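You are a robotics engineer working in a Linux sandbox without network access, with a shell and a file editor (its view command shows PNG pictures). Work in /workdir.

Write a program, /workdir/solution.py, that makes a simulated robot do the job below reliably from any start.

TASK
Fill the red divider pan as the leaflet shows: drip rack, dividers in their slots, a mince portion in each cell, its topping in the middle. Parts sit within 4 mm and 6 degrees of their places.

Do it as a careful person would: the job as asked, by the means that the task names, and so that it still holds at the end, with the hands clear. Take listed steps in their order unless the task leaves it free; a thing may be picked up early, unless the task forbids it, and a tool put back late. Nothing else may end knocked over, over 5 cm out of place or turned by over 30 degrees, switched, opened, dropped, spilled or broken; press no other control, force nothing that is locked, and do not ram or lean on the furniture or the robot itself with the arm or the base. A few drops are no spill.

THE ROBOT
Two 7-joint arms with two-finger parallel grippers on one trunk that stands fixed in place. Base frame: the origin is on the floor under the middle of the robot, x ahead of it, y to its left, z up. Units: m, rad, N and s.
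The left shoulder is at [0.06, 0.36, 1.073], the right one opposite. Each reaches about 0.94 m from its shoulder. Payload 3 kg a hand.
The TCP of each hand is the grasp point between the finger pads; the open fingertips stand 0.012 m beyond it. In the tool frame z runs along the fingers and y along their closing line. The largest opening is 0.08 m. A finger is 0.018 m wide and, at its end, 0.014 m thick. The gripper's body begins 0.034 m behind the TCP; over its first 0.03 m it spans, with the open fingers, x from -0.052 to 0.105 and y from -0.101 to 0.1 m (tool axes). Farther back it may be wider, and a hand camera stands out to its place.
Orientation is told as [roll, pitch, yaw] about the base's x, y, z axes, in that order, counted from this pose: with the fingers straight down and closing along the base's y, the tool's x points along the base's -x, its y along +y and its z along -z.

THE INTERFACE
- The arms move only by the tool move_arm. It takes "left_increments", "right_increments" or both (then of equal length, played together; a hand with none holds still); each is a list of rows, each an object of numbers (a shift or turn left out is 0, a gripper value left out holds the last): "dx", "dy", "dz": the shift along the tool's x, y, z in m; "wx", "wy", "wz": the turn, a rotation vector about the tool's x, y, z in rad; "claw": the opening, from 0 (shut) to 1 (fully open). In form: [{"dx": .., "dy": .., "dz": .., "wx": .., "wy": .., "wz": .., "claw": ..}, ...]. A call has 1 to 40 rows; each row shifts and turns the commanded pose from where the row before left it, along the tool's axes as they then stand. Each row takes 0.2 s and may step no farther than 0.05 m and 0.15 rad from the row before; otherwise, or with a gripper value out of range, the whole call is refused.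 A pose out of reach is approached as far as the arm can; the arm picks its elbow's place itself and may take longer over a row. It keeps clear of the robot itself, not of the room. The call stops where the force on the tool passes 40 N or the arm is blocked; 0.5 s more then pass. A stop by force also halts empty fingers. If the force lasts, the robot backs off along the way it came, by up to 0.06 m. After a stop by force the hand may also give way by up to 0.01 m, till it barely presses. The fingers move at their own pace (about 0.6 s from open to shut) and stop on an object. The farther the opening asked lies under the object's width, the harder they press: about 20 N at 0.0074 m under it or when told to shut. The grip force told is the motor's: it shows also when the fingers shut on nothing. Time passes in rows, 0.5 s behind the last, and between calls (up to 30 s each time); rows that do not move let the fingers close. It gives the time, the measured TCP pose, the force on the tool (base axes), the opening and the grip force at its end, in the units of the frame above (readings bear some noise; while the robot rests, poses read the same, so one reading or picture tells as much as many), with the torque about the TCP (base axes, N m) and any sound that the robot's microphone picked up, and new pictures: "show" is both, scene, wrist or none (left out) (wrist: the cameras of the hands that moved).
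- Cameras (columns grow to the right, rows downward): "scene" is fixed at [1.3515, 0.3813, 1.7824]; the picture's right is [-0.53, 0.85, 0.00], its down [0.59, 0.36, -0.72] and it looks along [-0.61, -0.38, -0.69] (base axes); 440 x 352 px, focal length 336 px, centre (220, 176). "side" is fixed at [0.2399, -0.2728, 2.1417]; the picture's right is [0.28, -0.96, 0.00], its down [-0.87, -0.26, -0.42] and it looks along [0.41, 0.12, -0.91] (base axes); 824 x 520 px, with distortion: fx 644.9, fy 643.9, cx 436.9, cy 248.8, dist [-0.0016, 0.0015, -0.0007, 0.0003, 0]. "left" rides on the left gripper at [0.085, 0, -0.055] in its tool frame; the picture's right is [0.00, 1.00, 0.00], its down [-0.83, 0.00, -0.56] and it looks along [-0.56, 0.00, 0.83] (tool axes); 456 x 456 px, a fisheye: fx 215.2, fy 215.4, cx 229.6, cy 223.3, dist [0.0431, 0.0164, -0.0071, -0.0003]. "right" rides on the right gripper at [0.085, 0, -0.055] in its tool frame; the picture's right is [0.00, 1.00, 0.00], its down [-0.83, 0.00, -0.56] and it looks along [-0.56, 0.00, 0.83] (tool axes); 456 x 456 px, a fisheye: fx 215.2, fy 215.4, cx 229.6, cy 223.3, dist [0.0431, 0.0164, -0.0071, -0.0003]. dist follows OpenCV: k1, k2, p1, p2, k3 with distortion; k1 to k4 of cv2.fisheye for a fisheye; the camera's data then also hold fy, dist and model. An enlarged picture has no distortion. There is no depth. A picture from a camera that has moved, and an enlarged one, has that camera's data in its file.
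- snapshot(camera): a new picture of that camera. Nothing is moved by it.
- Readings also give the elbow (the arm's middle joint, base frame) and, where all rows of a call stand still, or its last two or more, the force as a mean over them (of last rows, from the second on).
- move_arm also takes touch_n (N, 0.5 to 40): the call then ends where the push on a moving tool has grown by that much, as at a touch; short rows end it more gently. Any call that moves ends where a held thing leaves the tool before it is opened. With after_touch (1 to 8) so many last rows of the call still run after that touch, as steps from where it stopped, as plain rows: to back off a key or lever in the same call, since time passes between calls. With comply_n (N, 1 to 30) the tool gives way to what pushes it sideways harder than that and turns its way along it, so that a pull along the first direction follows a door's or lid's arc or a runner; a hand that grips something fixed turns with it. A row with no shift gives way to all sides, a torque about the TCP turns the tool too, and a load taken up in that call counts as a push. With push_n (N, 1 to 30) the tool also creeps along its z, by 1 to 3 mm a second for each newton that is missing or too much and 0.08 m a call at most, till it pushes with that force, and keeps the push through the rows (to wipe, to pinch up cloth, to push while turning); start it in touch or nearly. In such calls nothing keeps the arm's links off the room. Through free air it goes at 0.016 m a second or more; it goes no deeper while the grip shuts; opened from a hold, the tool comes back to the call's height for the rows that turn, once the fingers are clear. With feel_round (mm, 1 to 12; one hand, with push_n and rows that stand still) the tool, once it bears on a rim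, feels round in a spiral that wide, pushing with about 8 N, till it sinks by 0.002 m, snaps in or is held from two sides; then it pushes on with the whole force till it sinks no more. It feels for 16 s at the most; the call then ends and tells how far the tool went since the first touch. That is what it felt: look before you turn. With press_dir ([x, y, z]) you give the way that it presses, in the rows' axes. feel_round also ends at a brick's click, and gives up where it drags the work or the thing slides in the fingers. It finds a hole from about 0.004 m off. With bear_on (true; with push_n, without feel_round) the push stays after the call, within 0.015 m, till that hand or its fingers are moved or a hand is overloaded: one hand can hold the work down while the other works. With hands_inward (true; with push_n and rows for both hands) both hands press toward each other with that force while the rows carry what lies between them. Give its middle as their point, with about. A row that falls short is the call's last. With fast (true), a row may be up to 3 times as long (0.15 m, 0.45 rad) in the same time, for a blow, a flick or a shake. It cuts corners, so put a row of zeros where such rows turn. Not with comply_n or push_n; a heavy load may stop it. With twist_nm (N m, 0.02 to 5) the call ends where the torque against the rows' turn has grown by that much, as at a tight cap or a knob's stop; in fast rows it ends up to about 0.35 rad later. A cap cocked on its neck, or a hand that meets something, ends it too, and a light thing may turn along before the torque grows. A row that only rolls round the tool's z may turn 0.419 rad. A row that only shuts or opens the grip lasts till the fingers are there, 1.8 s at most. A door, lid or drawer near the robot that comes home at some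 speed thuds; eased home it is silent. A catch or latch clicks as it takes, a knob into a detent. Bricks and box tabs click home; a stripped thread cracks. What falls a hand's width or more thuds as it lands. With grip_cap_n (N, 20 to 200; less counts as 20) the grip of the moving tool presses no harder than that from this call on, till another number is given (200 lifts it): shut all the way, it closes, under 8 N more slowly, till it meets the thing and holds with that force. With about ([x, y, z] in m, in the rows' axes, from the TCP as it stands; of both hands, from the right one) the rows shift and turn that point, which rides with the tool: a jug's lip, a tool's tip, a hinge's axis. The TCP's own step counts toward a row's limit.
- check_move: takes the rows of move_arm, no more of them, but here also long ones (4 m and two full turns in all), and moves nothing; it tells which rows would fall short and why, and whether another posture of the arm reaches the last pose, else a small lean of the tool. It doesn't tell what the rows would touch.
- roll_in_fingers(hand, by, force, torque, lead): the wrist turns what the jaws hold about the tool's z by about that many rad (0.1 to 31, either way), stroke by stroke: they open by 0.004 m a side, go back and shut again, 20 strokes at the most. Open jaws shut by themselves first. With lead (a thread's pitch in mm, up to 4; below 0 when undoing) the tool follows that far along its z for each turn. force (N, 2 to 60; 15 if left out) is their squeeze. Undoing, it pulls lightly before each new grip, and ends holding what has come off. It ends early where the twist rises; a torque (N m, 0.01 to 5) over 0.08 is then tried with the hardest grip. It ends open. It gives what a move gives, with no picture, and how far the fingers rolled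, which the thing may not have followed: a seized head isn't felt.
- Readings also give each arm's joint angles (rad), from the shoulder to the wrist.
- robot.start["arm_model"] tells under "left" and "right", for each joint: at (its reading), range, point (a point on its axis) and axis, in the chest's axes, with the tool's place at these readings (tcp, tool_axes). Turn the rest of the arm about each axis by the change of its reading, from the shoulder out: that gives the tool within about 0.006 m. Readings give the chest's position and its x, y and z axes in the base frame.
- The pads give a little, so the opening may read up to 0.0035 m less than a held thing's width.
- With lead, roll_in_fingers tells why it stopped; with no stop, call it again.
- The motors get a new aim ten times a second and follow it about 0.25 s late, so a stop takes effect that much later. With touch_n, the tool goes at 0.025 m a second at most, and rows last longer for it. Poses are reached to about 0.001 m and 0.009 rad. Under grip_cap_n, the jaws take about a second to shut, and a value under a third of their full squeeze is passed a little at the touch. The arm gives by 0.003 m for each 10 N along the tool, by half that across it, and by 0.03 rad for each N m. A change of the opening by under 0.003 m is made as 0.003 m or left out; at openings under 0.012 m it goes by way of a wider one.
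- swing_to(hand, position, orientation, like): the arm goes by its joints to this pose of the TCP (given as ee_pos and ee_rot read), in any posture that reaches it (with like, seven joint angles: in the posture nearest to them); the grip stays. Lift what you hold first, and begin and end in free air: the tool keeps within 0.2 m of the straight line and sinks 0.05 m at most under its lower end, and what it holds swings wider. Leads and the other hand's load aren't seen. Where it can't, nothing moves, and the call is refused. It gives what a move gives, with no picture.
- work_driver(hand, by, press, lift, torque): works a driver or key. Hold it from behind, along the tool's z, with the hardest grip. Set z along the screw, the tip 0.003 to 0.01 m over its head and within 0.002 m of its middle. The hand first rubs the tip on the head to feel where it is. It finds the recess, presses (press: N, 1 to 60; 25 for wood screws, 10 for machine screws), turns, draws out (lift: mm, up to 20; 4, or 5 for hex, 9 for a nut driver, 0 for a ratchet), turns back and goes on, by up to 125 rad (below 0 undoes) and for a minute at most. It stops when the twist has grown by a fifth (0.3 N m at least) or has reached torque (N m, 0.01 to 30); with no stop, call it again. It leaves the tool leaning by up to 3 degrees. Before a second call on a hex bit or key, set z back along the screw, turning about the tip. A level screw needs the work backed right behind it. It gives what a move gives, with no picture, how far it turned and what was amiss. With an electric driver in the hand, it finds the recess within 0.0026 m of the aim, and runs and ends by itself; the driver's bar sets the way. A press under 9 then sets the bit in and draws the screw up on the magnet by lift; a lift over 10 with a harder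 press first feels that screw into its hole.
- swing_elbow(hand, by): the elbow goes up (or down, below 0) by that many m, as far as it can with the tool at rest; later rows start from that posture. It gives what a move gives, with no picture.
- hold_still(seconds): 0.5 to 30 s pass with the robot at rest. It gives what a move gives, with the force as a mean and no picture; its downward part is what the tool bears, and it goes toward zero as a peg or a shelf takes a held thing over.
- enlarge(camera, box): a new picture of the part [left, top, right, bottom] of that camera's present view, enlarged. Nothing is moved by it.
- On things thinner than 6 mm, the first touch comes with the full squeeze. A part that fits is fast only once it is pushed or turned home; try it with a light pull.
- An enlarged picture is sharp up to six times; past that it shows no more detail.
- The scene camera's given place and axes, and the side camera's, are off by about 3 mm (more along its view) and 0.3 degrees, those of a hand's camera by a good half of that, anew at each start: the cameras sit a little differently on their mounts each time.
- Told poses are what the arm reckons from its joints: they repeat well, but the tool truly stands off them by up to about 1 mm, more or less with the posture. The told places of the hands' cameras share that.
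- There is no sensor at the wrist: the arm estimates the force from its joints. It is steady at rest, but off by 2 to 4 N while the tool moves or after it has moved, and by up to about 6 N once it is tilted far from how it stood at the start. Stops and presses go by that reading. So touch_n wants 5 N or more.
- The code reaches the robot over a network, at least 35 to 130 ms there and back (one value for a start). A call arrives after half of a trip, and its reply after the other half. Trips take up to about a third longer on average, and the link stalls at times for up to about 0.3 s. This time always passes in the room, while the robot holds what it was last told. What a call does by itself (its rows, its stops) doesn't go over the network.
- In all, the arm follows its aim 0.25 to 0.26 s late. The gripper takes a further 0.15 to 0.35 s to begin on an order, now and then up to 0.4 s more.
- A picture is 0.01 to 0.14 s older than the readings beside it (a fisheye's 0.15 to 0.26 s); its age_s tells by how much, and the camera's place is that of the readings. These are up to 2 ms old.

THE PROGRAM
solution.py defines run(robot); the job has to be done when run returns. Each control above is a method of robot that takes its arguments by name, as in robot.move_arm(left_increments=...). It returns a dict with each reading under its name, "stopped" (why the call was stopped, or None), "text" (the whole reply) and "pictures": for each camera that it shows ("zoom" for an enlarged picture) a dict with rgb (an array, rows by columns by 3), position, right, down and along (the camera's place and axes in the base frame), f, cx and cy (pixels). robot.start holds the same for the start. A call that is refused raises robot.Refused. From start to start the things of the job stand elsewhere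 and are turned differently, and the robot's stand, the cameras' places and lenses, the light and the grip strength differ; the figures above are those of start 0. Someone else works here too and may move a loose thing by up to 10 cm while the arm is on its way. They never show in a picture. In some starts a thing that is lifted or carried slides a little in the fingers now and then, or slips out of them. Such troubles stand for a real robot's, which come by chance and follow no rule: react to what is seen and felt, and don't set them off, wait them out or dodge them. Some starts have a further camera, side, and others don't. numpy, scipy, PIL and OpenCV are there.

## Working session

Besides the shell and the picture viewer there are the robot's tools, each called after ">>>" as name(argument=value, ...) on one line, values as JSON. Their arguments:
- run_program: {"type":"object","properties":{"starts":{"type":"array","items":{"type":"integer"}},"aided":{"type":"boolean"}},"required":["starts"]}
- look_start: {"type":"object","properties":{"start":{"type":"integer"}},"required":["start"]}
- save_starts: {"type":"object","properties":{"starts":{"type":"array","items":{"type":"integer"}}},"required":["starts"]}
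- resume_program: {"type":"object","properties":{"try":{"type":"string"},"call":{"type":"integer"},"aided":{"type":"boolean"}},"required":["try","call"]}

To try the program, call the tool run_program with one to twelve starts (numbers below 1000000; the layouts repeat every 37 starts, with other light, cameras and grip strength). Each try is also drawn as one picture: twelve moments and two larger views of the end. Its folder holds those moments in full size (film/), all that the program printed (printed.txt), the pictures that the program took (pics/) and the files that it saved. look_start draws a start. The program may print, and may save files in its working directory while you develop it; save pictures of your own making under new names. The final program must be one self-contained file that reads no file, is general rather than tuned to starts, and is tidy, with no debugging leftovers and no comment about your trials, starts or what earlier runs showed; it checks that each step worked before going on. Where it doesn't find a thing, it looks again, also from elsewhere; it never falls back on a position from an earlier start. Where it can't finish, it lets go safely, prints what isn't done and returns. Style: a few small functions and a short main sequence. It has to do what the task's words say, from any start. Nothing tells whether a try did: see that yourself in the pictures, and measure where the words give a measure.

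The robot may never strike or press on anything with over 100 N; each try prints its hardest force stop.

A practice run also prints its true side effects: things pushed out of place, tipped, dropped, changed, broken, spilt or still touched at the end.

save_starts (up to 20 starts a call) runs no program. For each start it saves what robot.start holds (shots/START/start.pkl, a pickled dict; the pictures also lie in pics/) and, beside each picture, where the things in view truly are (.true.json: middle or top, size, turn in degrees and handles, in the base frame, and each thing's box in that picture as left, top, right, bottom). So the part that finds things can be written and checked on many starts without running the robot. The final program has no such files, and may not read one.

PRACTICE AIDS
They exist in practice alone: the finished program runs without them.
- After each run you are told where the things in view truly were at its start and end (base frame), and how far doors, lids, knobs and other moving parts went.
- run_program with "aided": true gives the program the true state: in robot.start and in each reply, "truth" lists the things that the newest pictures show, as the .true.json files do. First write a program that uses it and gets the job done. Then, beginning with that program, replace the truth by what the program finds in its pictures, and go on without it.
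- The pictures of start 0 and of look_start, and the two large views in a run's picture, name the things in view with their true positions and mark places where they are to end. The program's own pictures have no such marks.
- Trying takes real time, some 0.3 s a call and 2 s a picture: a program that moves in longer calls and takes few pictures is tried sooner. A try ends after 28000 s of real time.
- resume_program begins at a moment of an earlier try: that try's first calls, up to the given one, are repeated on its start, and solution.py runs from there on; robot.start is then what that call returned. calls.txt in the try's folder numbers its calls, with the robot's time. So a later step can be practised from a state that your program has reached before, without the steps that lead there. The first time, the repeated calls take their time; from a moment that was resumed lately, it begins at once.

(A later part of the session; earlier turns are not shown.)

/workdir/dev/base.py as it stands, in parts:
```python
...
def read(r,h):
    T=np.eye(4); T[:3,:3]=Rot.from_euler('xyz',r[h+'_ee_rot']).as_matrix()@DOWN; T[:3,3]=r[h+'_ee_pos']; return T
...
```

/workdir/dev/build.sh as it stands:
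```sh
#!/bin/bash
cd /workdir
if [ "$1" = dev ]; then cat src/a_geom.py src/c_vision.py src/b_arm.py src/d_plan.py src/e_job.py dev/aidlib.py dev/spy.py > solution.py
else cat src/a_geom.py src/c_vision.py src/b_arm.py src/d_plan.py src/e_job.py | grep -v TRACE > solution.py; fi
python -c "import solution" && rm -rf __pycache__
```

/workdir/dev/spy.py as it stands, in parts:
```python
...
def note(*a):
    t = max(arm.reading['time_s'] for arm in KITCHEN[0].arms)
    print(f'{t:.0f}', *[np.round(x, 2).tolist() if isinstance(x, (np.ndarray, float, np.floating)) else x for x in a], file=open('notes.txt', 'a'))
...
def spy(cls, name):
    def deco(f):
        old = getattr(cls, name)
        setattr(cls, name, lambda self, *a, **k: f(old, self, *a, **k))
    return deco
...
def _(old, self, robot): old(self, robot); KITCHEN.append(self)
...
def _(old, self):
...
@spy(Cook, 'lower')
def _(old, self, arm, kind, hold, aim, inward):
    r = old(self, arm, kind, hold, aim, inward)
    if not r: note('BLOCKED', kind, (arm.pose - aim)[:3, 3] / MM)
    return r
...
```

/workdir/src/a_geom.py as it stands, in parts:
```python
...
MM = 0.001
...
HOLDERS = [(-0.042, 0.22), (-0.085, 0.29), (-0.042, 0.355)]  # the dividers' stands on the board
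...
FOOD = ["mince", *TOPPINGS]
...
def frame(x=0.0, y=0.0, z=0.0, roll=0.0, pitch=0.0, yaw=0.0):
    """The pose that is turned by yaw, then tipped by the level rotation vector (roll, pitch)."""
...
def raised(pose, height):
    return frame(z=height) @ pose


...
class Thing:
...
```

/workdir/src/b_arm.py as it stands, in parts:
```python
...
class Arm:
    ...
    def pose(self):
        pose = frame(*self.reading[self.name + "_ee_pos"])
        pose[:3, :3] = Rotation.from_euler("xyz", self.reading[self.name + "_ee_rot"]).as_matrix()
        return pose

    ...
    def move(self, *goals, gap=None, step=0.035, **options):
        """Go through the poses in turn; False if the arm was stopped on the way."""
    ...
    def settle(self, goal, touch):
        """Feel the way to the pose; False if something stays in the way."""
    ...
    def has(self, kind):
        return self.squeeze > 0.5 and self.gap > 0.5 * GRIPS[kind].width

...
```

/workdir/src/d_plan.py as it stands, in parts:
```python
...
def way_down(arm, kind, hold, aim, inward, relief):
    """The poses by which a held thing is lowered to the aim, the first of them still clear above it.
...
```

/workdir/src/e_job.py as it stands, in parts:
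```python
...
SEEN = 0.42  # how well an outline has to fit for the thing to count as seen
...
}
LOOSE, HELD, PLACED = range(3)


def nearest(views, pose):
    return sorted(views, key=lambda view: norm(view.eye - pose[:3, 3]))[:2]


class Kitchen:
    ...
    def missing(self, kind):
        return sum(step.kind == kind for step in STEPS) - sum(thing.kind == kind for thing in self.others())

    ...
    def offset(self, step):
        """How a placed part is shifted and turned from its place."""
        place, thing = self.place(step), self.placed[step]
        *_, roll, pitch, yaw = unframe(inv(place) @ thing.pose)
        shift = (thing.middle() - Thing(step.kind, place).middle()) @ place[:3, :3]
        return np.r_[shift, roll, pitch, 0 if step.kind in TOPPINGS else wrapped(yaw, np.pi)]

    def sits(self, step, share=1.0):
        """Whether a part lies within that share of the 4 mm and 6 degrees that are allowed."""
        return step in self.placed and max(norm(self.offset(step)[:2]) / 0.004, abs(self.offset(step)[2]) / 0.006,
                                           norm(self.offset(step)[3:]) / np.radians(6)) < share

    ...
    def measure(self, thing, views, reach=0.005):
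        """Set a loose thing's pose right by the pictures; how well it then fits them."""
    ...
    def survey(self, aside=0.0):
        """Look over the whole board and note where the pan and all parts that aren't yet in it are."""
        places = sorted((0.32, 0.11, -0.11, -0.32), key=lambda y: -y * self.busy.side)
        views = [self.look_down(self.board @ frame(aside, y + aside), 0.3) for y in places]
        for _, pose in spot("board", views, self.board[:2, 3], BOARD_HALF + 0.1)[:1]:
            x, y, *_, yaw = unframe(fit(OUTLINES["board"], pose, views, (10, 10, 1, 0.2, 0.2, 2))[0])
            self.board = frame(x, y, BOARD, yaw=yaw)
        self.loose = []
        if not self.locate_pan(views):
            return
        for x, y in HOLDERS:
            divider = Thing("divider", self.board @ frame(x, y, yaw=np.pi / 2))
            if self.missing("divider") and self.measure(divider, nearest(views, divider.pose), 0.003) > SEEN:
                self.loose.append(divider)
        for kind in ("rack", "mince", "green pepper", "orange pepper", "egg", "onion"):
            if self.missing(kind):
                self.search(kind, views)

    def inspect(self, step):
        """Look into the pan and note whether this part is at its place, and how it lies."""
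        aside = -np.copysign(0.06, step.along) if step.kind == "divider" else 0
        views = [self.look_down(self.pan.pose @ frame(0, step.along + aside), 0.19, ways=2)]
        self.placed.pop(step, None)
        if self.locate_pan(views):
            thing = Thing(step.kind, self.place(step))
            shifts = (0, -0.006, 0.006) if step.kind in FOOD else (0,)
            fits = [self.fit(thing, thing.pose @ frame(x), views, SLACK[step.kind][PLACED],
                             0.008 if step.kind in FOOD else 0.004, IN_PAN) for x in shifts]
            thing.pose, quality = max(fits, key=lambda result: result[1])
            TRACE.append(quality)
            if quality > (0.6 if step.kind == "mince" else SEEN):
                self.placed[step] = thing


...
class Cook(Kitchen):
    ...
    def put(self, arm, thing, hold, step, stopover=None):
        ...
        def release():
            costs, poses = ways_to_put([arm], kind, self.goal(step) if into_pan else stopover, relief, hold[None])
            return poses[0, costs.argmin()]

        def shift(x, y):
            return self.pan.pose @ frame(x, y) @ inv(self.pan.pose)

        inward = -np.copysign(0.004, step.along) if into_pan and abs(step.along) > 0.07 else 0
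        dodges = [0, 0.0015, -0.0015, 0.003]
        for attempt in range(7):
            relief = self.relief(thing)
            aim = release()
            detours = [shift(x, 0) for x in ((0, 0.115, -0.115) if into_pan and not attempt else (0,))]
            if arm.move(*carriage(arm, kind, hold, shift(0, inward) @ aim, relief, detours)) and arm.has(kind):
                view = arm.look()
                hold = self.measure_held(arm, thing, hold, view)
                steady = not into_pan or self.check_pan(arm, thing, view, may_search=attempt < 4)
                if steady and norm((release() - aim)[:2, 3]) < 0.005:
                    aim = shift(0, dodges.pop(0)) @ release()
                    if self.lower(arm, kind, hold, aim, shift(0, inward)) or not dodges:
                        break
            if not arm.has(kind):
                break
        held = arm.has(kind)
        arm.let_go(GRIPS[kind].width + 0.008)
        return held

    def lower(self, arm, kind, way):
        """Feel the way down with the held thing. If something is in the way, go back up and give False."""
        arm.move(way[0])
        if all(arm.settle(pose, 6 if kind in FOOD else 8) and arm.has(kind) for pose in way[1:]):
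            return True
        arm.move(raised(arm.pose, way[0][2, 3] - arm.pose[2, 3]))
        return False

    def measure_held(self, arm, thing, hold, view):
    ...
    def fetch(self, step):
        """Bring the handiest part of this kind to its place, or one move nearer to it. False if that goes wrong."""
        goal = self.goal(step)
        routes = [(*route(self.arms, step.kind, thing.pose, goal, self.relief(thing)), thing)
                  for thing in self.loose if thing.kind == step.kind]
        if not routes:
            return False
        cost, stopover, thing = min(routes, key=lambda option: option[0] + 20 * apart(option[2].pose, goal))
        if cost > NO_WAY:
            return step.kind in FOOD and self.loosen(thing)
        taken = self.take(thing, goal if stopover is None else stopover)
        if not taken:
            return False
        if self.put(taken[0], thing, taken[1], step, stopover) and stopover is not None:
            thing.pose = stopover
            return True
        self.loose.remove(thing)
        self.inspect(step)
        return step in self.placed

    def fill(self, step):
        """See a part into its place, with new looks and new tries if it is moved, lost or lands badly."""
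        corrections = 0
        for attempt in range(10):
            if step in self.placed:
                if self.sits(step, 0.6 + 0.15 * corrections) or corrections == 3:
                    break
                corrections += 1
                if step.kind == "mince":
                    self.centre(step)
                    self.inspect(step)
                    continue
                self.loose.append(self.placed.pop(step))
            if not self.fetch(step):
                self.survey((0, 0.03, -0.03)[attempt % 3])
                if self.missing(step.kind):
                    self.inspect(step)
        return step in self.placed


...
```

```bash
cd /workdir; python - <<'E'
def sub(f,a,b):
    s=open(f).read(); assert s.count(a)==1,(f,a,s.count(a)); open(f,'w').write(s.replace(a,b))
J='src/e_job.py'
sub(J,'''        """Feel the way down with the held thing. If something is in the way, go back up and give False."""
        arm.move(way[0])
        if all(arm.settle(pose, 6 if kind in FOOD else 8) and arm.has(kind) for pose in way[1:]):
            return True
        arm.move(raised(arm.pose, way[0][2, 3] - arm.pose[2, 3]))
        return False
''','''        """Feel the way down with the held thing. False if something is in the way."""
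        arm.move(way[0])
        return all(arm.settle(pose, 6 if kind in FOOD else 8) and arm.has(kind) for pose in way[1:])
''')
sub(J,'''        dodges = [0, 0.0015, -0.0015, 0.003]
        for attempt in range(7):''','''        dodges = list(DODGES)
        for attempt in range(10):''')
sub(J,'''                    aim = shift(0, dodges.pop(0)) @ release()
                    if self.lower(arm, kind, hold, aim, shift(0, inward)) or not dodges:''','''                    aim = shift(*dodges.pop(0)) @ release()
                    if self.lower(arm, kind, way_down(arm, kind, hold, aim, shift(0, inward), relief)) or not dodges:''')
sub(J,'''LOOSE, HELD, PLACED = range(3)
''','''LOOSE, HELD, PLACED = range(3)
DODGES = np.array([(0, 0), (0, 1.5), (0, -1.5), (2, 0), (-2, 0), (0, 3), (0, -3)]) * MM  # tried where a part catches
''')
sub(J,'''        for x, y in HOLDERS:
            divider = Thing("divider", self.board @ frame(x, y, yaw=np.pi / 2))
            if self.missing("divider") and self.measure(divider, nearest(views, divider.pose), 0.003) > SEEN:
                self.loose.append(divider)
''','''        dividers = [Thing("divider", self.board @ frame(x, y, yaw=np.pi / 2)) for x, y in HOLDERS]
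        rated = {divider: self.measure(divider, nearest(views, divider.pose), 0.003) for divider in dividers}
        dividers.sort(key=rated.get, reverse=True)
        self.loose += [divider for divider in dividers[:self.missing("divider")] if rated[divider] > 0.55]
''')
sub(J,'''            if quality > (0.6 if step.kind == "mince" else SEEN):
                self.placed[step] = thing
''','''            if quality > 0.55:
                self.placed[step] = thing
                if abs(self.offset(step)[2]) < 0.004:
                    thing.pose = raised(thing.pose, -self.offset(step)[2])
''')
sub(J,'''                if self.sits(step, 0.6 + 0.15 * corrections) or corrections == 3:
                    break''','''                if self.sits(step, (0.6 if step.kind == "mince" else 0.75) + 0.1 * corrections) or corrections == 3:
                    break''')
sub(J,'''                    self.inspect(step)
        return step in self.placed


def run''','''                    self.inspect(step)
        return self.sits(step, 2)


def run''')
sub('dev/spy.py','''def _(old, self, arm, kind, hold, aim, inward):
    r = old(self, arm, kind, hold, aim, inward)
    if not r: note('BLOCKED', kind, (arm.pose - aim)[:3, 3] / MM)''','''def _(old, self, arm, kind, way):
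    r = old(self, arm, kind, way)
    if not r: note('BLOCKED', kind, (arm.pose - way[-1])[:3, 3] / MM)''')
E
dev/build.sh dev
```

```text
(no output)
```

>>> run_program(starts=[38,58,54,46,41,44,68,52,43,45,47,48], aided=true)

```text
start 38: the program ran to its end; ended at 662 s after 257 calls; force stops 0; side effects: none; picture: runs/019_start38/film.png
truly, at the start (base frame, m): red divider pan middle [0.685, 0.068, 0.953], turned 91.0 degrees; drip rack middle [0.793, 0.43, 0.96], turned 108.0 degrees; pan divider middle [0.673, 0.415, 0.946], turned -90.0 degrees; pan divider middle [0.673, 0.28, 0.946], turned -90.0 degrees; pan divider middle [0.63, 0.35, 0.946], turned -90.0 degrees; mince portion middle [0.765, -0.102, 0.943], turned -88.0 degrees; onion slice middle [0.679, -0.298, 0.927], turned 159.0 degrees; mince portion middle [0.765, -0.178, 0.943], turned -93.0 degrees; green pepper ring middle [0.798, 0.113, 0.927], turned 128.0 degrees; mince portion middle [0.765, -0.254, 0.943], turned -89.0 degrees; boiled egg slice middle [0.591, -0.264, 0.922], turned -17.0 degrees; mince portion middle [0.765, -0.33, 0.943], turned -91.0 degrees; orange pepper ring middle [0.797, -0.037, 0.927], turned -37.0 degrees; long yellow board middle [0.715, 0.06, 0.922], turned -90.0 degrees; trivet middle [0.675, -0.53, 0.919], turned -85.0 degrees
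truly, at the end (base frame, m): red divider pan middle [0.685, 0.068, 0.953], turned 91.0 degrees; drip rack middle [0.685, 0.068, 0.968], turned 91.0 degrees; pan divider middle [0.685, 0.013, 0.959], turned 1.0 degrees; pan divider middle [0.684, 0.122, 0.959], turned 1.0 degrees; pan divider middle [0.685, 0.067, 0.959], turned 1.0 degrees; mince portion middle [0.683, 0.148, 0.956], turned -89.0 degrees; onion slice middle [0.684, 0.15, 0.982], turned -156.0 degrees; mince portion middle [0.684, 0.095, 0.956], turned -88.0 degrees; green pepper ring middle [0.685, 0.096, 0.982], turned -143.0 degrees; mince portion middle [0.685, 0.041, 0.956], turned -89.0 degrees; boiled egg slice middle [0.686, 0.041, 0.982], turned 45.0 degrees; mince portion middle [0.685, -0.013, 0.956], turned -88.0 degrees; orange pepper ring middle [0.686, -0.013, 0.982], turned -80.0 degrees; trivet middle [0.675, -0.53, 0.919], turned -85.0 degrees

start 58: the program ran to its end; ended at 812 s after 347 calls; force stops 0; side effects: none; picture: runs/019_start58/film.png
truly, at the start (base frame, m): red divider pan middle [0.768, 0.041, 0.953], turned 4.0 degrees; drip rack middle [0.815, 0.36, 0.964], turned -90.0 degrees; pan divider middle [0.723, 0.415, 0.946], turned -90.0 degrees; pan divider middle [0.723, 0.28, 0.946], turned -90.0 degrees; pan divider middle [0.68, 0.35, 0.946], turned -90.0 degrees; mince portion middle [0.737, 0.172, 0.943], turned 97.0 degrees; onion slice middle [0.644, -0.072, 0.923], turned -96.0 degrees; mince portion middle [0.815, -0.178, 0.943], turned -93.0 degrees; green pepper ring middle [0.662, -0.255, 0.927], turned 114.0 degrees; mince portion middle [0.815, -0.254, 0.943], turned -89.0 degrees; boiled egg slice middle [0.67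, -0.372, 0.923], turned -128.0 degrees; mince portion middle [0.832, -0.32, 0.943], turned -89.0 degrees; orange pepper ring middle [0.707, -0.152, 0.927], turned -105.0 degrees; trivet middle [0.725, -0.53, 0.919], turned -85.0 degrees; long yellow board middle [0.765, 0.06, 0.922], turned -90.0 degrees
truly, at the end (base frame, m): red divider pan middle [0.769, 0.039, 0.953], turned 3.0 degrees; drip rack middle [0.77, 0.038, 0.968], turned -177.0 degrees; pan divider middle [0.715, 0.035, 0.959], turned -87.0 degrees; pan divider middle [0.769, 0.038, 0.959], turned -87.0 degrees; pan divider middle [0.823, 0.041, 0.959], turned -87.0 degrees; mince portion middle [0.85, 0.044, 0.956], turned 4.0 degrees; onion slice middle [0.853, 0.042, 0.982], turned 57.0 degrees; mince portion middle [0.796, 0.039, 0.956], turned 2.0 degrees; green pepper ring middle [0.796, 0.04, 0.982], turned 88.0 degrees; mince portion middle [0.742, 0.039, 0.956], turned 4.0 degrees; boiled egg slice middle [0.743, 0.037, 0.982], turned -51.0 degrees; mince portion middle [0.688, 0.035, 0.956], turned 3.0 degrees; orange pepper ring middle [0.686, 0.034, 0.982], turned -164.0 degrees; trivet middle [0.725, -0.53, 0.919], turned -85.0 degrees
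truly, parts that move: right base cupboard door turns from 0 (shut) to 108 (open) degrees: 0 at the start, 0 to 0 on the way, 0 at the end; top drawer slides from 0 (shut) to 475 (open) mm: 0 at the start, 0 to 0 on the way, 0 at the end

start 54: the program ran to its end; ended at 720 s after 284 calls; force stops 0; side effects: none; picture: runs/019_start54/film.png
truly, at the start (base frame, m): red divider pan middle [0.79, 0.135, 0.953], turned -90.0 degrees; drip rack middle [0.815, 0.41, 0.964], turned -90.0 degrees; pan divider middle [0.723, 0.465, 0.946], turned -90.0 degrees; pan divider middle [0.723, 0.33, 0.946], turned -90.0 degrees; pan divider middle [0.68, 0.4, 0.946], turned -90.0 degrees; mince portion middle [0.668, 0.117, 0.943], turned 106.0 degrees; onion slice middle [0.735, -0.195, 0.927], turned 58.0 degrees; mince portion middle [0.841, -0.068, 0.943], turned 14.0 degrees; green pepper ring middle [0.651, 0.24, 0.926], turned 145.0 degrees; mince portion middle [0.886, -0.195, 0.942], turned 3.0 degrees; boiled egg slice middle [0.69, -0.263, 0.927], turned -87.0 degrees; mince portion middle [0.815, -0.28, 0.943], turned -91.0 degrees; orange pepper ring middle [0.682, -0.127, 0.927], turned -157.0 degrees; long yellow board middle [0.765, 0.11, 0.922], turned -90.0 degrees
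truly, at the end (base frame, m): red divider pan middle [0.79, 0.135, 0.953], turned -90.0 degrees; drip rack middle [0.79, 0.135, 0.968], turned -90.0 degrees; pan divider middle [0.791, 0.08, 0.959], turned 0.0 degrees; pan divider middle [0.791, 0.19, 0.959], turned 0.0 degrees; pan divider middle [0.79, 0.135, 0.959], turned 0.0 degrees; mince portion middle [0.79, 0.216, 0.956], turned 90.0 degrees; onion slice middle [0.79, 0.218, 0.982], turned -4.0 degrees; mince portion middle [0.79, 0.108, 0.956], turned 89.0 degrees; green pepper ring middle [0.79, 0.163, 0.982], turned 38.0 degrees; mince portion middle [0.791, 0.055, 0.956], turned -89.0 degrees; boiled egg slice middle [0.79, 0.108, 0.982], turned -132.0 degrees; mince portion middle [0.788, 0.162, 0.956], turned -90.0 degrees; orange pepper ring middle [0.79, 0.053, 0.982], turned -171.0 degrees; trivet middle [0.725, -0.48, 0.919], turned -85.0 degrees
truly, parts that move: top drawer slides from 0 (shut) to 475 (open) mm: 0 at the start, 0 to 0 on the way, 0 at the end

start 46: the program ran to its end; ended at 601 s after 260 calls; force stops 0; side effects: none; picture: runs/019_start46/film.png
truly, at the start (base frame, m): red divider pan middle [0.72, 0.202, 0.953], turned 2.0 degrees; drip rack middle [0.765, 0.46, 0.964], turned -90.0 degrees; pan divider middle [0.673, 0.515, 0.946], turned -90.0 degrees; pan divider middle [0.673, 0.38, 0.946], turned -90.0 degrees; pan divider middle [0.63, 0.45, 0.946], turned -90.0 degrees; mince portion middle [0.82, 0.036, 0.943], turned -11.0 degrees; onion slice middle [0.606, -0.127, 0.927], turned 134.0 degrees; mince portion middle [0.765, -0.078, 0.943], turned -93.0 degrees; green pepper ring middle [0.625, 0.042, 0.927], turned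 -72.0 degrees; mince portion middle [0.745, -0.158, 0.943], turned -95.0 degrees; boiled egg slice middle [0.673, -0.272, 0.923], turned -43.0 degrees; mince portion middle [0.765, -0.23, 0.943], turned -91.0 degrees; orange pepper ring middle [0.595, -0.044, 0.923], turned -90.0 degrees; trivet middle [0.675, -0.43, 0.919], turned -85.0 degrees; long yellow board middle [0.715, 0.16, 0.922], turned -90.0 degrees
truly, at the end (base frame, m): red divider pan middle [0.72, 0.201, 0.953], turned 2.0 degrees; drip rack middle [0.719, 0.2, 0.968], turned -178.0 degrees; pan divider middle [0.665, 0.199, 0.959], turned -88.0 degrees; pan divider middle [0.774, 0.202, 0.959], turned -88.0 degrees; pan divider middle [0.72, 0.2, 0.959], turned -88.0 degrees; mince portion middle [0.692, 0.201, 0.956], turned 4.0 degrees; onion slice middle [0.802, 0.203, 0.982], turned -149.0 degrees; mince portion middle [0.8, 0.202, 0.956], turned -178.0 degrees; green pepper ring middle [0.745, 0.203, 0.982], turned -10.0 degrees; mince portion middle [0.746, 0.202, 0.956], turned -179.0 degrees; boiled egg slice middle [0.692, 0.201, 0.982], turned 108.0 degrees; mince portion middle [0.638, 0.201, 0.956], turned 2.0 degrees; orange pepper ring middle [0.637, 0.2, 0.982], turned -73.0 degrees; trivet middle [0.675, -0.43, 0.919], turned -85.0 degrees
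truly, parts that move: top drawer slides from 0 (shut) to 475 (open) mm: 0 at the start, 0 to 0 on the way, 0 at the end

start 41: the program ran to its end; ended at 586 s after 278 calls; force stops 0; side effects: none; picture: runs/019_start41/film.png
truly, at the start (base frame, m): red divider pan middle [0.566, 0.032, 0.953], turned 178.0 degrees; drip rack middle [0.615, 0.36, 0.964], turned -90.0 degrees; pan divider middle [0.523, 0.415, 0.946], turned -90.0 degrees; pan divider middle [0.523, 0.28, 0.946], turned -90.0 degrees; pan divider middle [0.48, 0.35, 0.946], turned -90.0 degrees; mince portion middle [0.615, -0.102, 0.943], turned -88.0 degrees; onion slice middle [0.505, -0.254, 0.927], turned -90.0 degrees; mince portion middle [0.56, -0.18, 0.943], turned 107.0 degrees; green pepper ring middle [0.486, -0.068, 0.927], turned 12.0 degrees; mince portion middle [0.615, -0.254, 0.943], turned -89.0 degrees; boiled egg slice middle [0.461, -0.33, 0.927], turned 38.0 degrees; mince portion middle [0.615, -0.33, 0.943], turned -91.0 degrees; orange pepper ring middle [0.44, -0.199, 0.922], turned -82.0 degrees; long yellow board middle [0.565, 0.06, 0.922], turned -90.0 degrees; bamboo lid middle [0.818, 0.403, 1.014], turned -85.0 degrees; trivet middle [0.525, -0.53, 0.919], turned -85.0 degrees
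truly, at the end (base frame, m): red divider pan middle [0.563, 0.025, 0.953], turned 179.0 degrees; drip rack middle [0.564, 0.023, 0.968], turned 179.0 degrees; pan divider middle [0.618, 0.023, 0.959], turned -91.0 degrees; pan divider middle [0.509, 0.026, 0.959], turned -91.0 degrees; pan divider middle [0.563, 0.025, 0.959], turned -91.0 degrees; mince portion middle [0.483, 0.026, 0.956], turned -1.0 degrees; onion slice middle [0.48, 0.026, 0.982], turned 17.0 degrees; mince portion middle [0.536, 0.027, 0.956], turned 180.0 degrees; green pepper ring middle [0.536, 0.026, 0.982], turned 101.0 degrees; mince portion middle [0.592, 0.025, 0.956], turned 0.0 degrees; boiled egg slice middle [0.592, 0.024, 0.982], turned -21.0 degrees; mince portion middle [0.644, 0.025, 0.956], turned 0.0 degrees; orange pepper ring middle [0.644, 0.025, 0.982], turned 102.0 degrees; trivet middle [0.525, -0.53, 0.919], turned -85.0 degrees; meatloaf leaflet middle [0.764, -0.589, 1.043], turned -91.0 degrees; bamboo lid middle [0.818, 0.403, 1.014], turned -85.0 degrees
truly, parts that move: top drawer slides from 0 (shut) to 475 (open) mm: 0 at the start, 0 to 0 on the way, 0 at the end

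start 44: the program ran to its end; ended at 630 s after 267 calls; force stops 0; side effects: none; picture: runs/019_start44/film.png
truly, at the start (base frame, m): red divider pan middle [0.71, 0.235, 0.953], turned 150.0 degrees; drip rack middle [0.812, 0.559, 0.961], turned -97.0 degrees; pan divider middle [0.673, 0.565, 0.946], turned -90.0 degrees; pan divider middle [0.673, 0.43, 0.946], turned -90.0 degrees; pan divider middle [0.63, 0.5, 0.946], turned -90.0 degrees; mince portion middle [0.765, 0.048, 0.943], turned -88.0 degrees; onion slice middle [0.598, -0.093, 0.924], turned -49.0 degrees; mince portion middle [0.765, -0.028, 0.943], turned -93.0 degrees; green pepper ring middle [0.613, 0.028, 0.927], turned -101.0 degrees; mince portion middle [0.765, -0.104, 0.943], turned -89.0 degrees; boiled egg slice middle [0.65, -0.215, 0.925], turned 81.0 degrees; mince portion middle [0.765, -0.18, 0.943], turned -91.0 degrees; orange pepper ring middle [0.662, -0.097, 0.927], turned -87.0 degrees; trivet middle [0.675, -0.38, 0.919], turned -85.0 degrees; long yellow board middle [0.715, 0.21, 0.922], turned -90.0 degrees; meatloaf leaflet middle [0.874, -0.455, 1.043], turned -90.0 degrees
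truly, at the end (base frame, m): red divider pan middle [0.707, 0.231, 0.953], turned 151.0 degrees; drip rack middle [0.709, 0.231, 0.968], turned 151.0 degrees; pan divider middle [0.754, 0.205, 0.959], turned -119.0 degrees; pan divider middle [0.659, 0.257, 0.959], turned -119.0 degrees; pan divider middle [0.706, 0.231, 0.959], turned -119.0 degrees; mince portion middle [0.633, 0.271, 0.956], turned 151.0 degrees; onion slice middle [0.633, 0.27, 0.982], turned -60.0 degrees; mince portion middle [0.683, 0.244, 0.956], turned 153.0 degrees; green pepper ring middle [0.682, 0.244, 0.982], turned -71.0 degrees; mince portion middle [0.732, 0.219, 0.956], turned 152.0 degrees; boiled egg slice middle [0.731, 0.219, 0.982], turned -161.0 degrees; mince portion middle [0.778, 0.191, 0.956], turned -29.0 degrees; orange pepper ring middle [0.778, 0.192, 0.982], turned -27.0 degrees; trivet middle [0.675, -0.38, 0.919], turned -85.0 degrees; long yellow board middle [0.715, 0.21, 0.922], turned -90.0 degrees
truly, parts that move: top drawer slides from 0 (shut) to 475 (open) mm: 0 at the start, 0 to 0 on the way, 0 at the end

start 68: the program ran to its end; ended at 496 s after 229 calls; force stops 0; side effects: none; picture: runs/019_start68/film.png
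truly, at the start (base frame, m): red divider pan middle [0.68, 0.138, 0.953], turned -30.0 degrees; drip rack middle [0.715, 0.41, 0.964], turned -90.0 degrees; pan divider middle [0.623, 0.465, 0.946], turned -90.0 degrees; pan divider middle [0.623, 0.33, 0.946], turned -90.0 degrees; pan divider middle [0.58, 0.4, 0.946], turned -90.0 degrees; mince portion middle [0.583, -0.042, 0.943], turned 158.0 degrees; onion slice middle [0.541, -0.154, 0.922], turned -33.0 degrees; mince portion middle [0.785, -0.082, 0.941], turned -134.0 degrees; green pepper ring middle [0.629, -0.205, 0.927], turned -115.0 degrees; mince portion middle [0.715, -0.204, 0.943], turned -89.0 degrees; boiled egg slice middle [0.67, -0.021, 0.927], turned 89.0 degrees; mince portion middle [0.67, -0.325, 0.94], turned -16.0 degrees; orange pepper ring middle [0.605, -0.128, 0.927], turned -90.0 degrees; long yellow board middle [0.665, 0.11, 0.922], turned -90.0 degrees
truly, at the end (base frame, m): red divider pan middle [0.68, 0.138, 0.953], turned -30.0 degrees; drip rack middle [0.68, 0.136, 0.968], turned 150.0 degrees; pan divider middle [0.728, 0.11, 0.959], turned -120.0 degrees; pan divider middle [0.632, 0.164, 0.959], turned -119.0 degrees; pan divider middle [0.68, 0.137, 0.959], turned -119.0 degrees; mince portion middle [0.61, 0.175, 0.956], turned 151.0 degrees; onion slice middle [0.609, 0.176, 0.982], turned 89.0 degrees; mince portion middle [0.704, 0.123, 0.956], turned 151.0 degrees; green pepper ring middle [0.656, 0.152, 0.982], turned -101.0 degrees; mince portion middle [0.659, 0.153, 0.956], turned -30.0 degrees; boiled egg slice middle [0.704, 0.124, 0.982], turned 134.0 degrees; mince portion middle [0.751, 0.098, 0.956], turned -30.0 degrees; orange pepper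 ring middle [0.751, 0.097, 0.982], turned -30.0 degrees; trivet middle [0.625, -0.48, 0.919], turned -85.0 degrees

start 52: the program ran to its end; ended at 553 s after 243 calls; force stops 0; side effects: none; picture: runs/019_start52/film.png
truly, at the start (base frame, m): red divider pan middle [0.773, 0.186, 0.953], turned 5.0 degrees; drip rack middle [0.815, 0.51, 0.964], turned -90.0 degrees; pan divider middle [0.723, 0.565, 0.946], turned -90.0 degrees; pan divider middle [0.723, 0.43, 0.946], turned -90.0 degrees; pan divider middle [0.68, 0.5, 0.946], turned -90.0 degrees; mince portion middle [0.815, 0.048, 0.943], turned -88.0 degrees; onion slice middle [0.705, -0.104, 0.927], turned -90.0 degrees; mince portion middle [0.815, -0.028, 0.943], turned -93.0 degrees; green pepper ring middle [0.705, 0.048, 0.927], turned -90.0 degrees; mince portion middle [0.815, -0.104, 0.943], turned -89.0 degrees; boiled egg slice middle [0.68, -0.214, 0.926], turned 81.0 degrees; mince portion middle [0.815, -0.18, 0.943], turned -91.0 degrees; orange pepper ring middle [0.641, -0.1, 0.922], turned -56.0 degrees; long yellow board middle [0.765, 0.21, 0.922], turned -90.0 degrees; trivet middle [0.725, -0.38, 0.919], turned -85.0 degrees
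truly, at the end (base frame, m): red divider pan middle [0.773, 0.185, 0.953], turned 4.0 degrees; drip rack middle [0.774, 0.184, 0.968], turned -176.0 degrees; pan divider middle [0.719, 0.18, 0.959], turned -86.0 degrees; pan divider middle [0.827, 0.188, 0.959], turned -86.0 degrees; pan divider middle [0.774, 0.184, 0.959], turned -86.0 degrees; mince portion middle [0.854, 0.19, 0.956], turned -176.0 degrees; onion slice middle [0.854, 0.19, 0.982], turned -27.0 degrees; mince portion middle [0.802, 0.185, 0.956], turned -176.0 degrees; green pepper ring middle [0.8, 0.184, 0.982], turned -11.0 degrees; mince portion middle [0.747, 0.185, 0.956], turned -176.0 degrees; boiled egg slice middle [0.746, 0.184, 0.982], turned -155.0 degrees; mince portion middle [0.691, 0.179, 0.956], turned 3.0 degrees; orange pepper ring middle [0.691, 0.178, 0.982], turned -35.0 degrees; trivet middle [0.725, -0.38, 0.919], turned -85.0 degrees
truly, parts that move: top drawer slides from 0 (shut) to 475 (open) mm: 0 at the start, 0 to 0 on the way, 0 at the end

start 43: the program ran to its end; ended at 540 s after 239 calls; force stops 0; side effects: none; picture: runs/019_start43/film.png
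truly, at the start (base frame, m): red divider pan middle [0.623, 0.058, 0.953], turned -90.0 degrees; drip rack middle [0.65, 0.333, 0.964], turned -90.0 degrees; pan divider middle [0.558, 0.388, 0.946], turned -90.0 degrees; pan divider middle [0.558, 0.253, 0.946], turned -90.0 degrees; pan divider middle [0.515, 0.324, 0.946], turned -90.0 degrees; mince portion middle [0.518, -0.173, 0.943], turned -131.0 degrees; onion slice middle [0.681, -0.126, 0.927], turned 140.0 degrees; mince portion middle [0.688, -0.205, 0.943], turned 101.0 degrees; green pepper ring middle [0.498, 0.057, 0.927], turned -2.0 degrees; mince portion middle [0.646, -0.281, 0.943], turned -89.0 degrees; boiled egg slice middle [0.512, -0.365, 0.927], turned 30.0 degrees; mince portion middle [0.646, -0.357, 0.943], turned -91.0 degrees; orange pepper ring middle [0.497, -0.087, 0.927], turned 115.0 degrees; long yellow board middle [0.598, 0.033, 0.922], turned -90.0 degrees; bamboo lid middle [0.868, 0.352, 1.014], turned -85.0 degrees; wooden spatula middle [0.89, -0.31, 0.916], turned -6.0 degrees
truly, at the end (base frame, m): red divider pan middle [0.624, 0.058, 0.953], turned -90.0 degrees; drip rack middle [0.624, 0.059, 0.968], turned -90.0 degrees; pan divider middle [0.624, 0.003, 0.959], turned 0.0 degrees; pan divider middle [0.623, 0.112, 0.959], turned 0.0 degrees; pan divider middle [0.624, 0.057, 0.959], turned 0.0 degrees; mince portion middle [0.624, 0.139, 0.956], turned -89.0 degrees; onion slice middle [0.625, 0.14, 0.982], turned -99.0 degrees; mince portion middle [0.622, 0.084, 0.956], turned 89.0 degrees; green pepper ring middle [0.624, 0.085, 0.982], turned -77.0 degrees; mince portion middle [0.623, 0.031, 0.956], turned -90.0 degrees; boiled egg slice middle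 [0.623, 0.032, 0.982], turned -180.0 degrees; mince portion middle [0.624, -0.023, 0.956], turned -89.0 degrees; orange pepper ring middle [0.624, -0.024, 0.982], turned 130.0 degrees; trivet middle [0.575, -0.58, 0.919], turned -85.0 degrees
truly, parts that move: top drawer slides from 0 (shut) to 475 (open) mm: 0 at the start, 0 to 0 on the way, 0 at the end; right base cupboard door turns from 0 (shut) to 108 (open) degrees: 0 at the start, 0 to 0 on the way, 0 at the end

start 45: the program ran to its end; ended at 685 s after 259 calls; force stops 0; side effects: none; picture: runs/019_start45/film.png
truly, at the start (base frame, m): red divider pan middle [0.79, 0.085, 0.953], turned -90.0 degrees; drip rack middle [0.822, 0.393, 0.964], turned 93.0 degrees; pan divider middle [0.723, 0.415, 0.946], turned -90.0 degrees; pan divider middle [0.723, 0.28, 0.946], turned -90.0 degrees; pan divider middle [0.68, 0.35, 0.946], turned -90.0 degrees; mince portion middle [0.672, -0.133, 0.943], turned 61.0 degrees; onion slice middle [0.659, -0.235, 0.927], turned 28.0 degrees; mince portion middle [0.815, -0.178, 0.943], turned -93.0 degrees; green pepper ring middle [0.65, 0.081, 0.925], turned 130.0 degrees; mince portion middle [0.815, -0.254, 0.943], turned -89.0 degrees; boiled egg slice middle [0.68, -0.335, 0.927], turned -114.0 degrees; mince portion middle [0.815, -0.33, 0.943], turned -91.0 degrees; orange pepper ring middle [0.643, 0.006, 0.923], turned -19.0 degrees; trivet middle [0.725, -0.53, 0.919], turned -85.0 degrees
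truly, at the end (base frame, m): red divider pan middle [0.79, 0.085, 0.953], turned -90.0 degrees; drip rack middle [0.789, 0.085, 0.968], turned -89.0 degrees; pan divider middle [0.791, 0.032, 0.959], turned 0.0 degrees; pan divider middle [0.791, 0.141, 0.959], turned 0.0 degrees; pan divider middle [0.789, 0.086, 0.959], turned 0.0 degrees; mince portion middle [0.789, 0.168, 0.956], turned 90.0 degrees; onion slice middle [0.791, 0.169, 0.982], turned -17.0 degrees; mince portion middle [0.792, 0.114, 0.956], turned -91.0 degrees; green pepper ring middle [0.79, 0.114, 0.982], turned -148.0 degrees; mince portion middle [0.789, 0.057, 0.956], turned -91.0 degrees; boiled egg slice middle [0.791, 0.058, 0.982], turned -8.0 degrees; mince portion middle [0.788, 0.003, 0.956], turned -91.0 degrees; orange pepper ring middle [0.79, 0.005, 0.982], turned 116.0 degrees; trivet middle [0.725, -0.53, 0.919], turned -85.0 degrees
truly, parts that move: top drawer slides from 0 (shut) to 475 (open) mm: 0 at the start, 0 to 0 on the way, 0 at the end; right base cupboard door turns from 0 (shut) to 108 (open) degrees: 0 at the start, 0 to 0 on the way, 0 at the end

start 47: the program ran to its end; ended at 652 s after 267 calls; force stops 0; side effects: none; picture: runs/019_start47/film.png
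truly, at the start (base frame, m): red divider pan middle [0.74, 0.035, 0.953], turned -90.0 degrees; drip rack middle [0.765, 0.31, 0.964], turned -90.0 degrees; pan divider middle [0.673, 0.365, 0.946], turned -90.0 degrees; pan divider middle [0.673, 0.23, 0.946], turned -90.0 degrees; pan divider middle [0.63, 0.3, 0.946], turned -90.0 degrees; mince portion middle [0.765, -0.152, 0.943], turned -88.0 degrees; onion slice middle [0.636, -0.07, 0.927], turned -51.0 degrees; mince portion middle [0.765, -0.228, 0.943], turned -93.0 degrees; green pepper ring middle [0.668, -0.153, 0.927], turned -168.0 degrees; mince portion middle [0.777, -0.315, 0.943], turned -94.0 degrees; boiled egg slice middle [0.59, -0.323, 0.922], turned -96.0 degrees; mince portion middle [0.765, -0.38, 0.943], turned -91.0 degrees; orange pepper ring middle [0.619, -0.4, 0.927], turned 67.0 degrees; long yellow board middle [0.715, 0.01, 0.922], turned -90.0 degrees; trivet middle [0.675, -0.58, 0.919], turned -85.0 degrees
truly, at the end (base frame, m): red divider pan middle [0.74, 0.035, 0.953], turned -90.0 degrees; drip rack middle [0.739, 0.035, 0.968], turned 90.0 degrees; pan divider middle [0.74, -0.019, 0.959], turned 0.0 degrees; pan divider middle [0.741, 0.09, 0.959], turned 0.0 degrees; pan divider middle [0.74, 0.035, 0.959], turned 0.0 degrees; mince portion middle [0.74, 0.063, 0.956], turned -90.0 degrees; onion slice middle [0.741, 0.118, 0.982], turned -5.0 degrees; mince portion middle [0.739, 0.115, 0.956], turned -91.0 degrees; green pepper ring middle [0.74, 0.062, 0.982], turned -151.0 degrees; mince portion middle [0.74, 0.007, 0.956], turned -89.0 degrees; boiled egg slice middle [0.741, 0.007, 0.982], turned -153.0 degrees; mince portion middle [0.739, -0.046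, 0.956], turned -89.0 degrees; orange pepper ring middle [0.74, -0.048, 0.982], turned -143.0 degrees; trivet middle [0.675, -0.58, 0.919], turned -85.0 degrees
truly, parts that move: top drawer slides from 0 (shut) to 475 (open) mm: 0 at the start, 0 to 0 on the way, 0 at the end

start 48: the program ran to its end; ended at 639 s after 263 calls; force stops 0; side effects: none; picture: runs/019_start48/film.png
truly, at the start (base frame, m): red divider pan middle [0.74, 0.035, 0.953], turned -90.0 degrees; drip rack middle [0.765, 0.31, 0.964], turned -90.0 degrees; pan divider middle [0.673, 0.365, 0.946], turned -90.0 degrees; pan divider middle [0.673, 0.23, 0.946], turned -90.0 degrees; pan divider middle [0.63, 0.3, 0.946], turned -90.0 degrees; mince portion middle [0.62, -0.13, 0.943], turned 45.0 degrees; onion slice middle [0.606, -0.302, 0.927], turned 84.0 degrees; mince portion middle [0.765, -0.228, 0.943], turned -93.0 degrees; green pepper ring middle [0.596, -0.038, 0.924], turned 135.0 degrees; mince portion middle [0.765, -0.304, 0.943], turned -89.0 degrees; boiled egg slice middle [0.616, -0.387, 0.927], turned 38.0 degrees; mince portion middle [0.765, -0.38, 0.943], turned -91.0 degrees; orange pepper ring middle [0.59, -0.222, 0.922], turned -132.0 degrees; long yellow board middle [0.715, 0.01, 0.922], turned -90.0 degrees; trivet middle [0.675, -0.58, 0.919], turned -85.0 degrees
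truly, at the end (base frame, m): red divider pan middle [0.742, 0.035, 0.953], turned -90.0 degrees; drip rack middle [0.741, 0.036, 0.968], turned 91.0 degrees; pan divider middle [0.743, -0.019, 0.959], turned 0.0 degrees; pan divider middle [0.742, 0.09, 0.959], turned 0.0 degrees; pan divider middle [0.743, 0.035, 0.959], turned 0.0 degrees; mince portion middle [0.74, 0.117, 0.956], turned 91.0 degrees; onion slice middle [0.741, 0.116, 0.982], turned 130.0 degrees; mince portion middle [0.743, 0.065, 0.956], turned -90.0 degrees; green pepper ring middle [0.742, 0.062, 0.982], turned 21.0 degrees; mince portion middle [0.742, 0.009, 0.956], turned -88.0 degrees; boiled egg slice middle [0.744, 0.007, 0.982], turned -172.0 degrees; mince portion middle [0.742, -0.044, 0.956], turned -89.0 degrees; orange pepper ring middle [0.743, -0.047, 0.982], turned -47.0 degrees; trivet middle [0.675, -0.58, 0.919], turned -85.0 degrees
truly, parts that move: right base cupboard door turns from 0 (shut) to 108 (open) degrees: 0 at the start, 0 to 0 on the way, 0 at the end; top drawer slides from 0 (shut) to 475 (open) mm: 0 at the start, 0 to 0 on the way, 0 at the end
```

```bash
cd /workdir; ls runs/019_start38 runs/019_start38/film | head -50; ls shots | tr '\n' ' '; cat runs/019_start*/printed.txt; grep -h "LOST\|BLOCKED\|STOP\|SOUND" runs/019_start*/notes.txt | cut -c1-120 | head -40
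```

```text
runs/019_start38:
calls.txt
film
film.png
log.pks
notes.txt
pics
printed.txt
solution.py
stops.txt

runs/019_start38/film:
00_0s.png
01_20s.png
02_73s.png
03_115s.png
04_174s.png
05_208s.png
06_262s.png
07_312s.png
08_391s.png
09_466s.png
10_581s.png
11_662s.png
0 1 10 11 12 13 14 15 16 17 18 19 2 20 21 22 23 24 25 26 27 28 29 3 30 31 32 33 34 35 36 37 38 39 4 5 6 7 8 9 293 STOP  the held thing left the tool; the [737.4, -17.9, 1060.7] 46.0 4.7
357 STOP  the held thing left the tool; the [765.2, -177.2, 960.8] 45.8 4.5
458 STOP  the held thing left the tool; the [765.6, -328.3, 959.0] 43.7 29.4
603 STOP  the force on the tool changed by  [686.5, 42.3, 992.2] 39.1 5.7
104 STOP  the force on the tool changed by  [512.4, 32.9, 1027.0] 1.8 20.1
105 STOP  the force on the tool changed by  [511.9, 32.0, 1026.6] 1.8 19.9
105 BLOCKED divider [0.09, -0.09, 44.6]
110 STOP  the force on the tool changed by  [510.1, 31.1, 1026.4] 1.8 20.2
112 STOP  the force on the tool changed by  [510.4, 31.2, 1024.8] 1.8 20.3
140 STOP  the force on the tool changed by  [565.2, 27.6, 1028.6] 1.8 20.8
141 STOP  the force on the tool changed by  [565.2, 27.4, 1027.6] 1.8 20.4
141 BLOCKED divider [0.57, 0.33, 45.6]
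147 STOP  the force on the tool changed by  [564.1, 28.3, 1025.8] 1.8 20.0
148 STOP  the force on the tool changed by  [563.1, 27.3, 1024.8] 1.8 20.2
508 STOP  the held thing left the tool; the [433.1, -199.4, 927.8] 37.1 17.1
155 STOP  the force on the tool changed by  [662.4, 259.7, 1029.0] 1.7 39.2
158 STOP  the force on the tool changed by  [660.3, 258.3, 983.2] 1.7 39.2
236 STOP  the held thing left the tool; the [764.2, 47.1, 959.6] 44.9 2.4
273 STOP  the held thing left the tool; the [764.8, -29.2, 960.9] 44.6 2.9
200 STOP  the force on the tool changed by  [789.4, 32.0, 1028.9] 1.5 36.8
339 STOP  the held thing left the tool; the [816.2, -255.5, 962.6] 45.6 4.6
378 STOP  the held thing left the tool; the [816.2, -331.1, 961.9] 42.6 26.2
637 STOP  the force on the tool changed by  [638.1, 5.6, 931.4] 56.0 0.1
447 STOP  the held thing left the tool; the [604.2, -126.9, 941.5] 36.7 17.6
480 STOP  the held thing left the tool; the [624.4, 41.8, 939.7] 37.0 17.8
563 STOP  the held thing left the tool; the [589.8, -44.0, 932.1] 35.9 18.3
120 STOP  the force on the tool changed by  [739.8, 90.0, 1027.2] 2.0 24.4
538 STOP  the held thing left the tool; the [668.0, -154.9, 939.3] 36.7 19.6
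540 STOP  the held thing left the tool; the [667.7, -154.8, 954.7] 36.7 19.6
608 STOP  the held thing left the tool; the [616.9, -400.9, 942.0] 37.0 19.6
196 STOP  the force on the tool changed by  [740.6, -17.7, 1029.0] 1.6 36.1
197 STOP  the force on the tool changed by  [740.0, -19.1, 1027.6] 1.6 36.2
119 STOP  the force on the tool changed by  [823.6, 43.6, 1029.7] 1.6 43.1
176 STOP  the force on the tool changed by  [714.5, 36.2, 982.4] 1.6 43.5
209 STOP  the force on the tool changed by  [746.9, 160.8, 959.9] 45.8 4.7
288 STOP  the held thing left the tool; the [787.0, -153.7, 978.3] 44.4 0.1
291 LOST mince
353 STOP  the held thing left the tool; the [795.3, -131.1, 978.2] 44.4 0.1
356 LOST mince
626 STOP  the held thing left the tool; the [639.7, -70.7, 932.6] 38.4 5.7
```

```bash
cd /workdir; grep "left the tool" runs/019*/stops.txt | cut -c14-200 | sed 's/the commanded pose.*//' ; for r in 018 019; do echo $r; grep -h "pinch" runs/${r}*/notes.txt | awk '$4>30{printf "%s/%s ",$4,$5}'; echo; done; grep -n "claw" runs/019_start38/calls.txt | sed -n 20,40p | cut -c1-250
```

```text
t38/stops.txt:292.8 {'dx': -0.009005409295478772, 'dy': 0.00012451000138571922, 'dz': -0.024901792760130603, 'wx': 1.249335203530286e-18, 'wy': 1.3381396734672189e-16, 'wz': 1.83127004353
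t38/stops.txt:357.1 {'claw': 0.5599999999999999} {'grip_cap_n': 20} stopped in row 1 (right hand): the held thing left the tool; 
t38/stops.txt:458.3 {'claw': 0.5599999999999999} {'grip_cap_n': 20} stopped in row 1 (right hand): the held thing left the tool; 
t41/stops.txt:508.0 {'claw': 0.4793181818181818} {'grip_cap_n': 20} stopped in row 1 (left hand): the held thing left the tool; 
t44/stops.txt:236.3 {'claw': 0.5599999999999999} {'grip_cap_n': 20} stopped in row 1 (left hand): the held thing left the tool; 
t44/stops.txt:273.3 {'claw': 0.5599999999999999} {'grip_cap_n': 20} stopped in row 1 (left hand): the held thing left the tool; 
t45/stops.txt:339.4 {'claw': 0.5599999999999999} {'grip_cap_n': 20} stopped in row 1 (right hand): the held thing left the tool; 
t45/stops.txt:377.8 {'claw': 0.5599999999999999} {'grip_cap_n': 20} stopped in row 1 (right hand): the held thing left the tool; 
t46/stops.txt:447.1 {'dx': 0.0003845260383179283, 'dy': 0.0005344931921302809, 'dz': -0.02057731923694639, 'wx': 0.00196050683024225, 'wy': -0.0030103742548601405, 'wz': 0.002026026832264
t46/stops.txt:480.5 {'dx': 0.000255289568929562, 'dy': -0.0004810445082052972, 'dz': -0.020825138163610868, 'wx': -0.001823167927888385, 'wy': -0.00020793076937858604, 'wz': 0.00518389408
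t46/stops.txt:563.3 {'claw': 0.4651515151515151} {'grip_cap_n': 20} stopped in row 1 (left hand): the held thing left the tool; 
t47/stops.txt:537.5 {'claw': 0.4793181818181818} {'grip_cap_n': 20} stopped in row 1 (right hand): the held thing left the tool; 
t47/stops.txt:539.6 {'dx': -0.006947461361248575, 'dy': 0.0010794843485957273, 'dz': -0.01805868102914132, 'wx': 0.004095716254156649, 'wy': -0.0014663206668028787, 'wz': -0.0028873466937
t47/stops.txt:607.6 {'dx': 0.0002903732849074414, 'dy': -0.00014123302664281745, 'dz': -0.020120684048466675, 'wx': 0.00018856431462615695, 'wy': 0.0008469070740487294, 'wz': -0.001875722
t58/stops.txt:287.5 {'dx': 0.0008862569959245947, 'dy': 0.0, 'dz': 0.005132174048879001, 'wx': 6.498749098193694e-19, 'wy': 1.3877787807814457e-17, 'wz': -1.4122040257372247e-17} {} stopp
t58/stops.txt:352.6 {'dx': 0.0035388733000778494, 'dy': -1.71861190840783e-05, 'dz': 0.00429650685616817, 'wx': 9.6148117990837e-18, 'wy': -9.8358876121705e-17, 'wz': 1.1682634503290244e-
t58/stops.txt:626.5 {'claw': 0.4793181818181818} {'grip_cap_n': 20} stopped in row 1 (left hand): the held thing left the tool; 
t68/stops.txt:380.4 {'claw': 0.4680681818181818} {'grip_cap_n': 20} stopped in row 1 (left hand): the held thing left the tool; 
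018
45.4/5.0 45.8/5.7 45.5/7.0 45.5/6.7 34.7/26.4 37.4/2.0 37.6/2.6 39.3/5.4 36.7/7.2 46.1/3.7 45.7/5.6 46.2/3.7 45.7/6.2 38.9/3.4 38.9/4.3 39.2/4.9 38.9/3.6 46.0/4.9 44.0/29.0 45.5/4.2 46.0/4.7 45.7/4.8 39.0/2.9 38.5/2.0 39.5/6.4 35.7/25.6 43.7/25.8 46.0/4.5 46.0/3.6 45.5/5.0 38.7/2.4 39.0/3.2 37.0/5.7 39.5/5.0 38.5/2.1 
019
45.5/7.5 45.8/4.2 45.8/5.1 43.7/29.6 38.6/4.4 39.1/3.7 39.1/5.3 38.6/2.7 46.1/4.2 45.7/5.1 45.7/5.6 46.1/3.6 39.2/2.0 38.5/1.9 39.6/3.2 37.1/17.1 36.4/15.1 45.8/5.4 45.8/3.7 45.8/4.3 45.5/6.0 38.8/2.1 38.8/3.6 39.2/6.6 37.4/6.0 45.5/5.4 45.5/5.1 45.9/5.1 45.9/5.4 37.0/6.4 38.6/2.7 39.3/5.3 39.3/4.0 37.0/6.7 45.8/5.0 46.0/4.9 45.8/5.4 42.4/26.1 39.0/3.3 38.8/2.7 39.3/4.6 39.3/6.4 39.0/3.3 46.0/4.0 46.0/4.4 46.0/4.7 46.0/4.4 36.7/16.8 37.0/18.2 39.3/2.1 35.9/17.9 45.8/5.0 46.1/3.8 45.9/5.4 46.2/3.5 38.6/3.9 36.7/19.0 39.3/3.2 37.0/20.4 46.0/4.8 45.5/6.3 45.8/5.0 45.5/6.2 39.0/3.1 39.0/3.8 39.3/5.9 38.7/2.3 38.5/2.7 45.9/5.3 46.2/3.5 45.9/4.9 45.9/5.8 39.1/2.6 39.1/3.0 39.4/4.1 39.4/4.7 38.4/1.8 46.1/4.2 46.1/4.2 46.1/4.3 46.1/4.2 46.1/3.8 38.9/3.0 38.2/2.9 39.2/4.1 38.5/3.6 45.8/5.2 45.8/6.1 45.6/5.5 45.9/6.1 45.6/6.4 45.6/5.9 45.6/7.1 38.4/5.7 38.5/5.2 36.9/7.2 39.4/6.0 38.6/5.3 45.9/4.7 45.9/4.6 46.1/3.5 45.9/4.6 38.7/2.6 35.5/19.7 39.6/2.7 38.0/2.4 
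```

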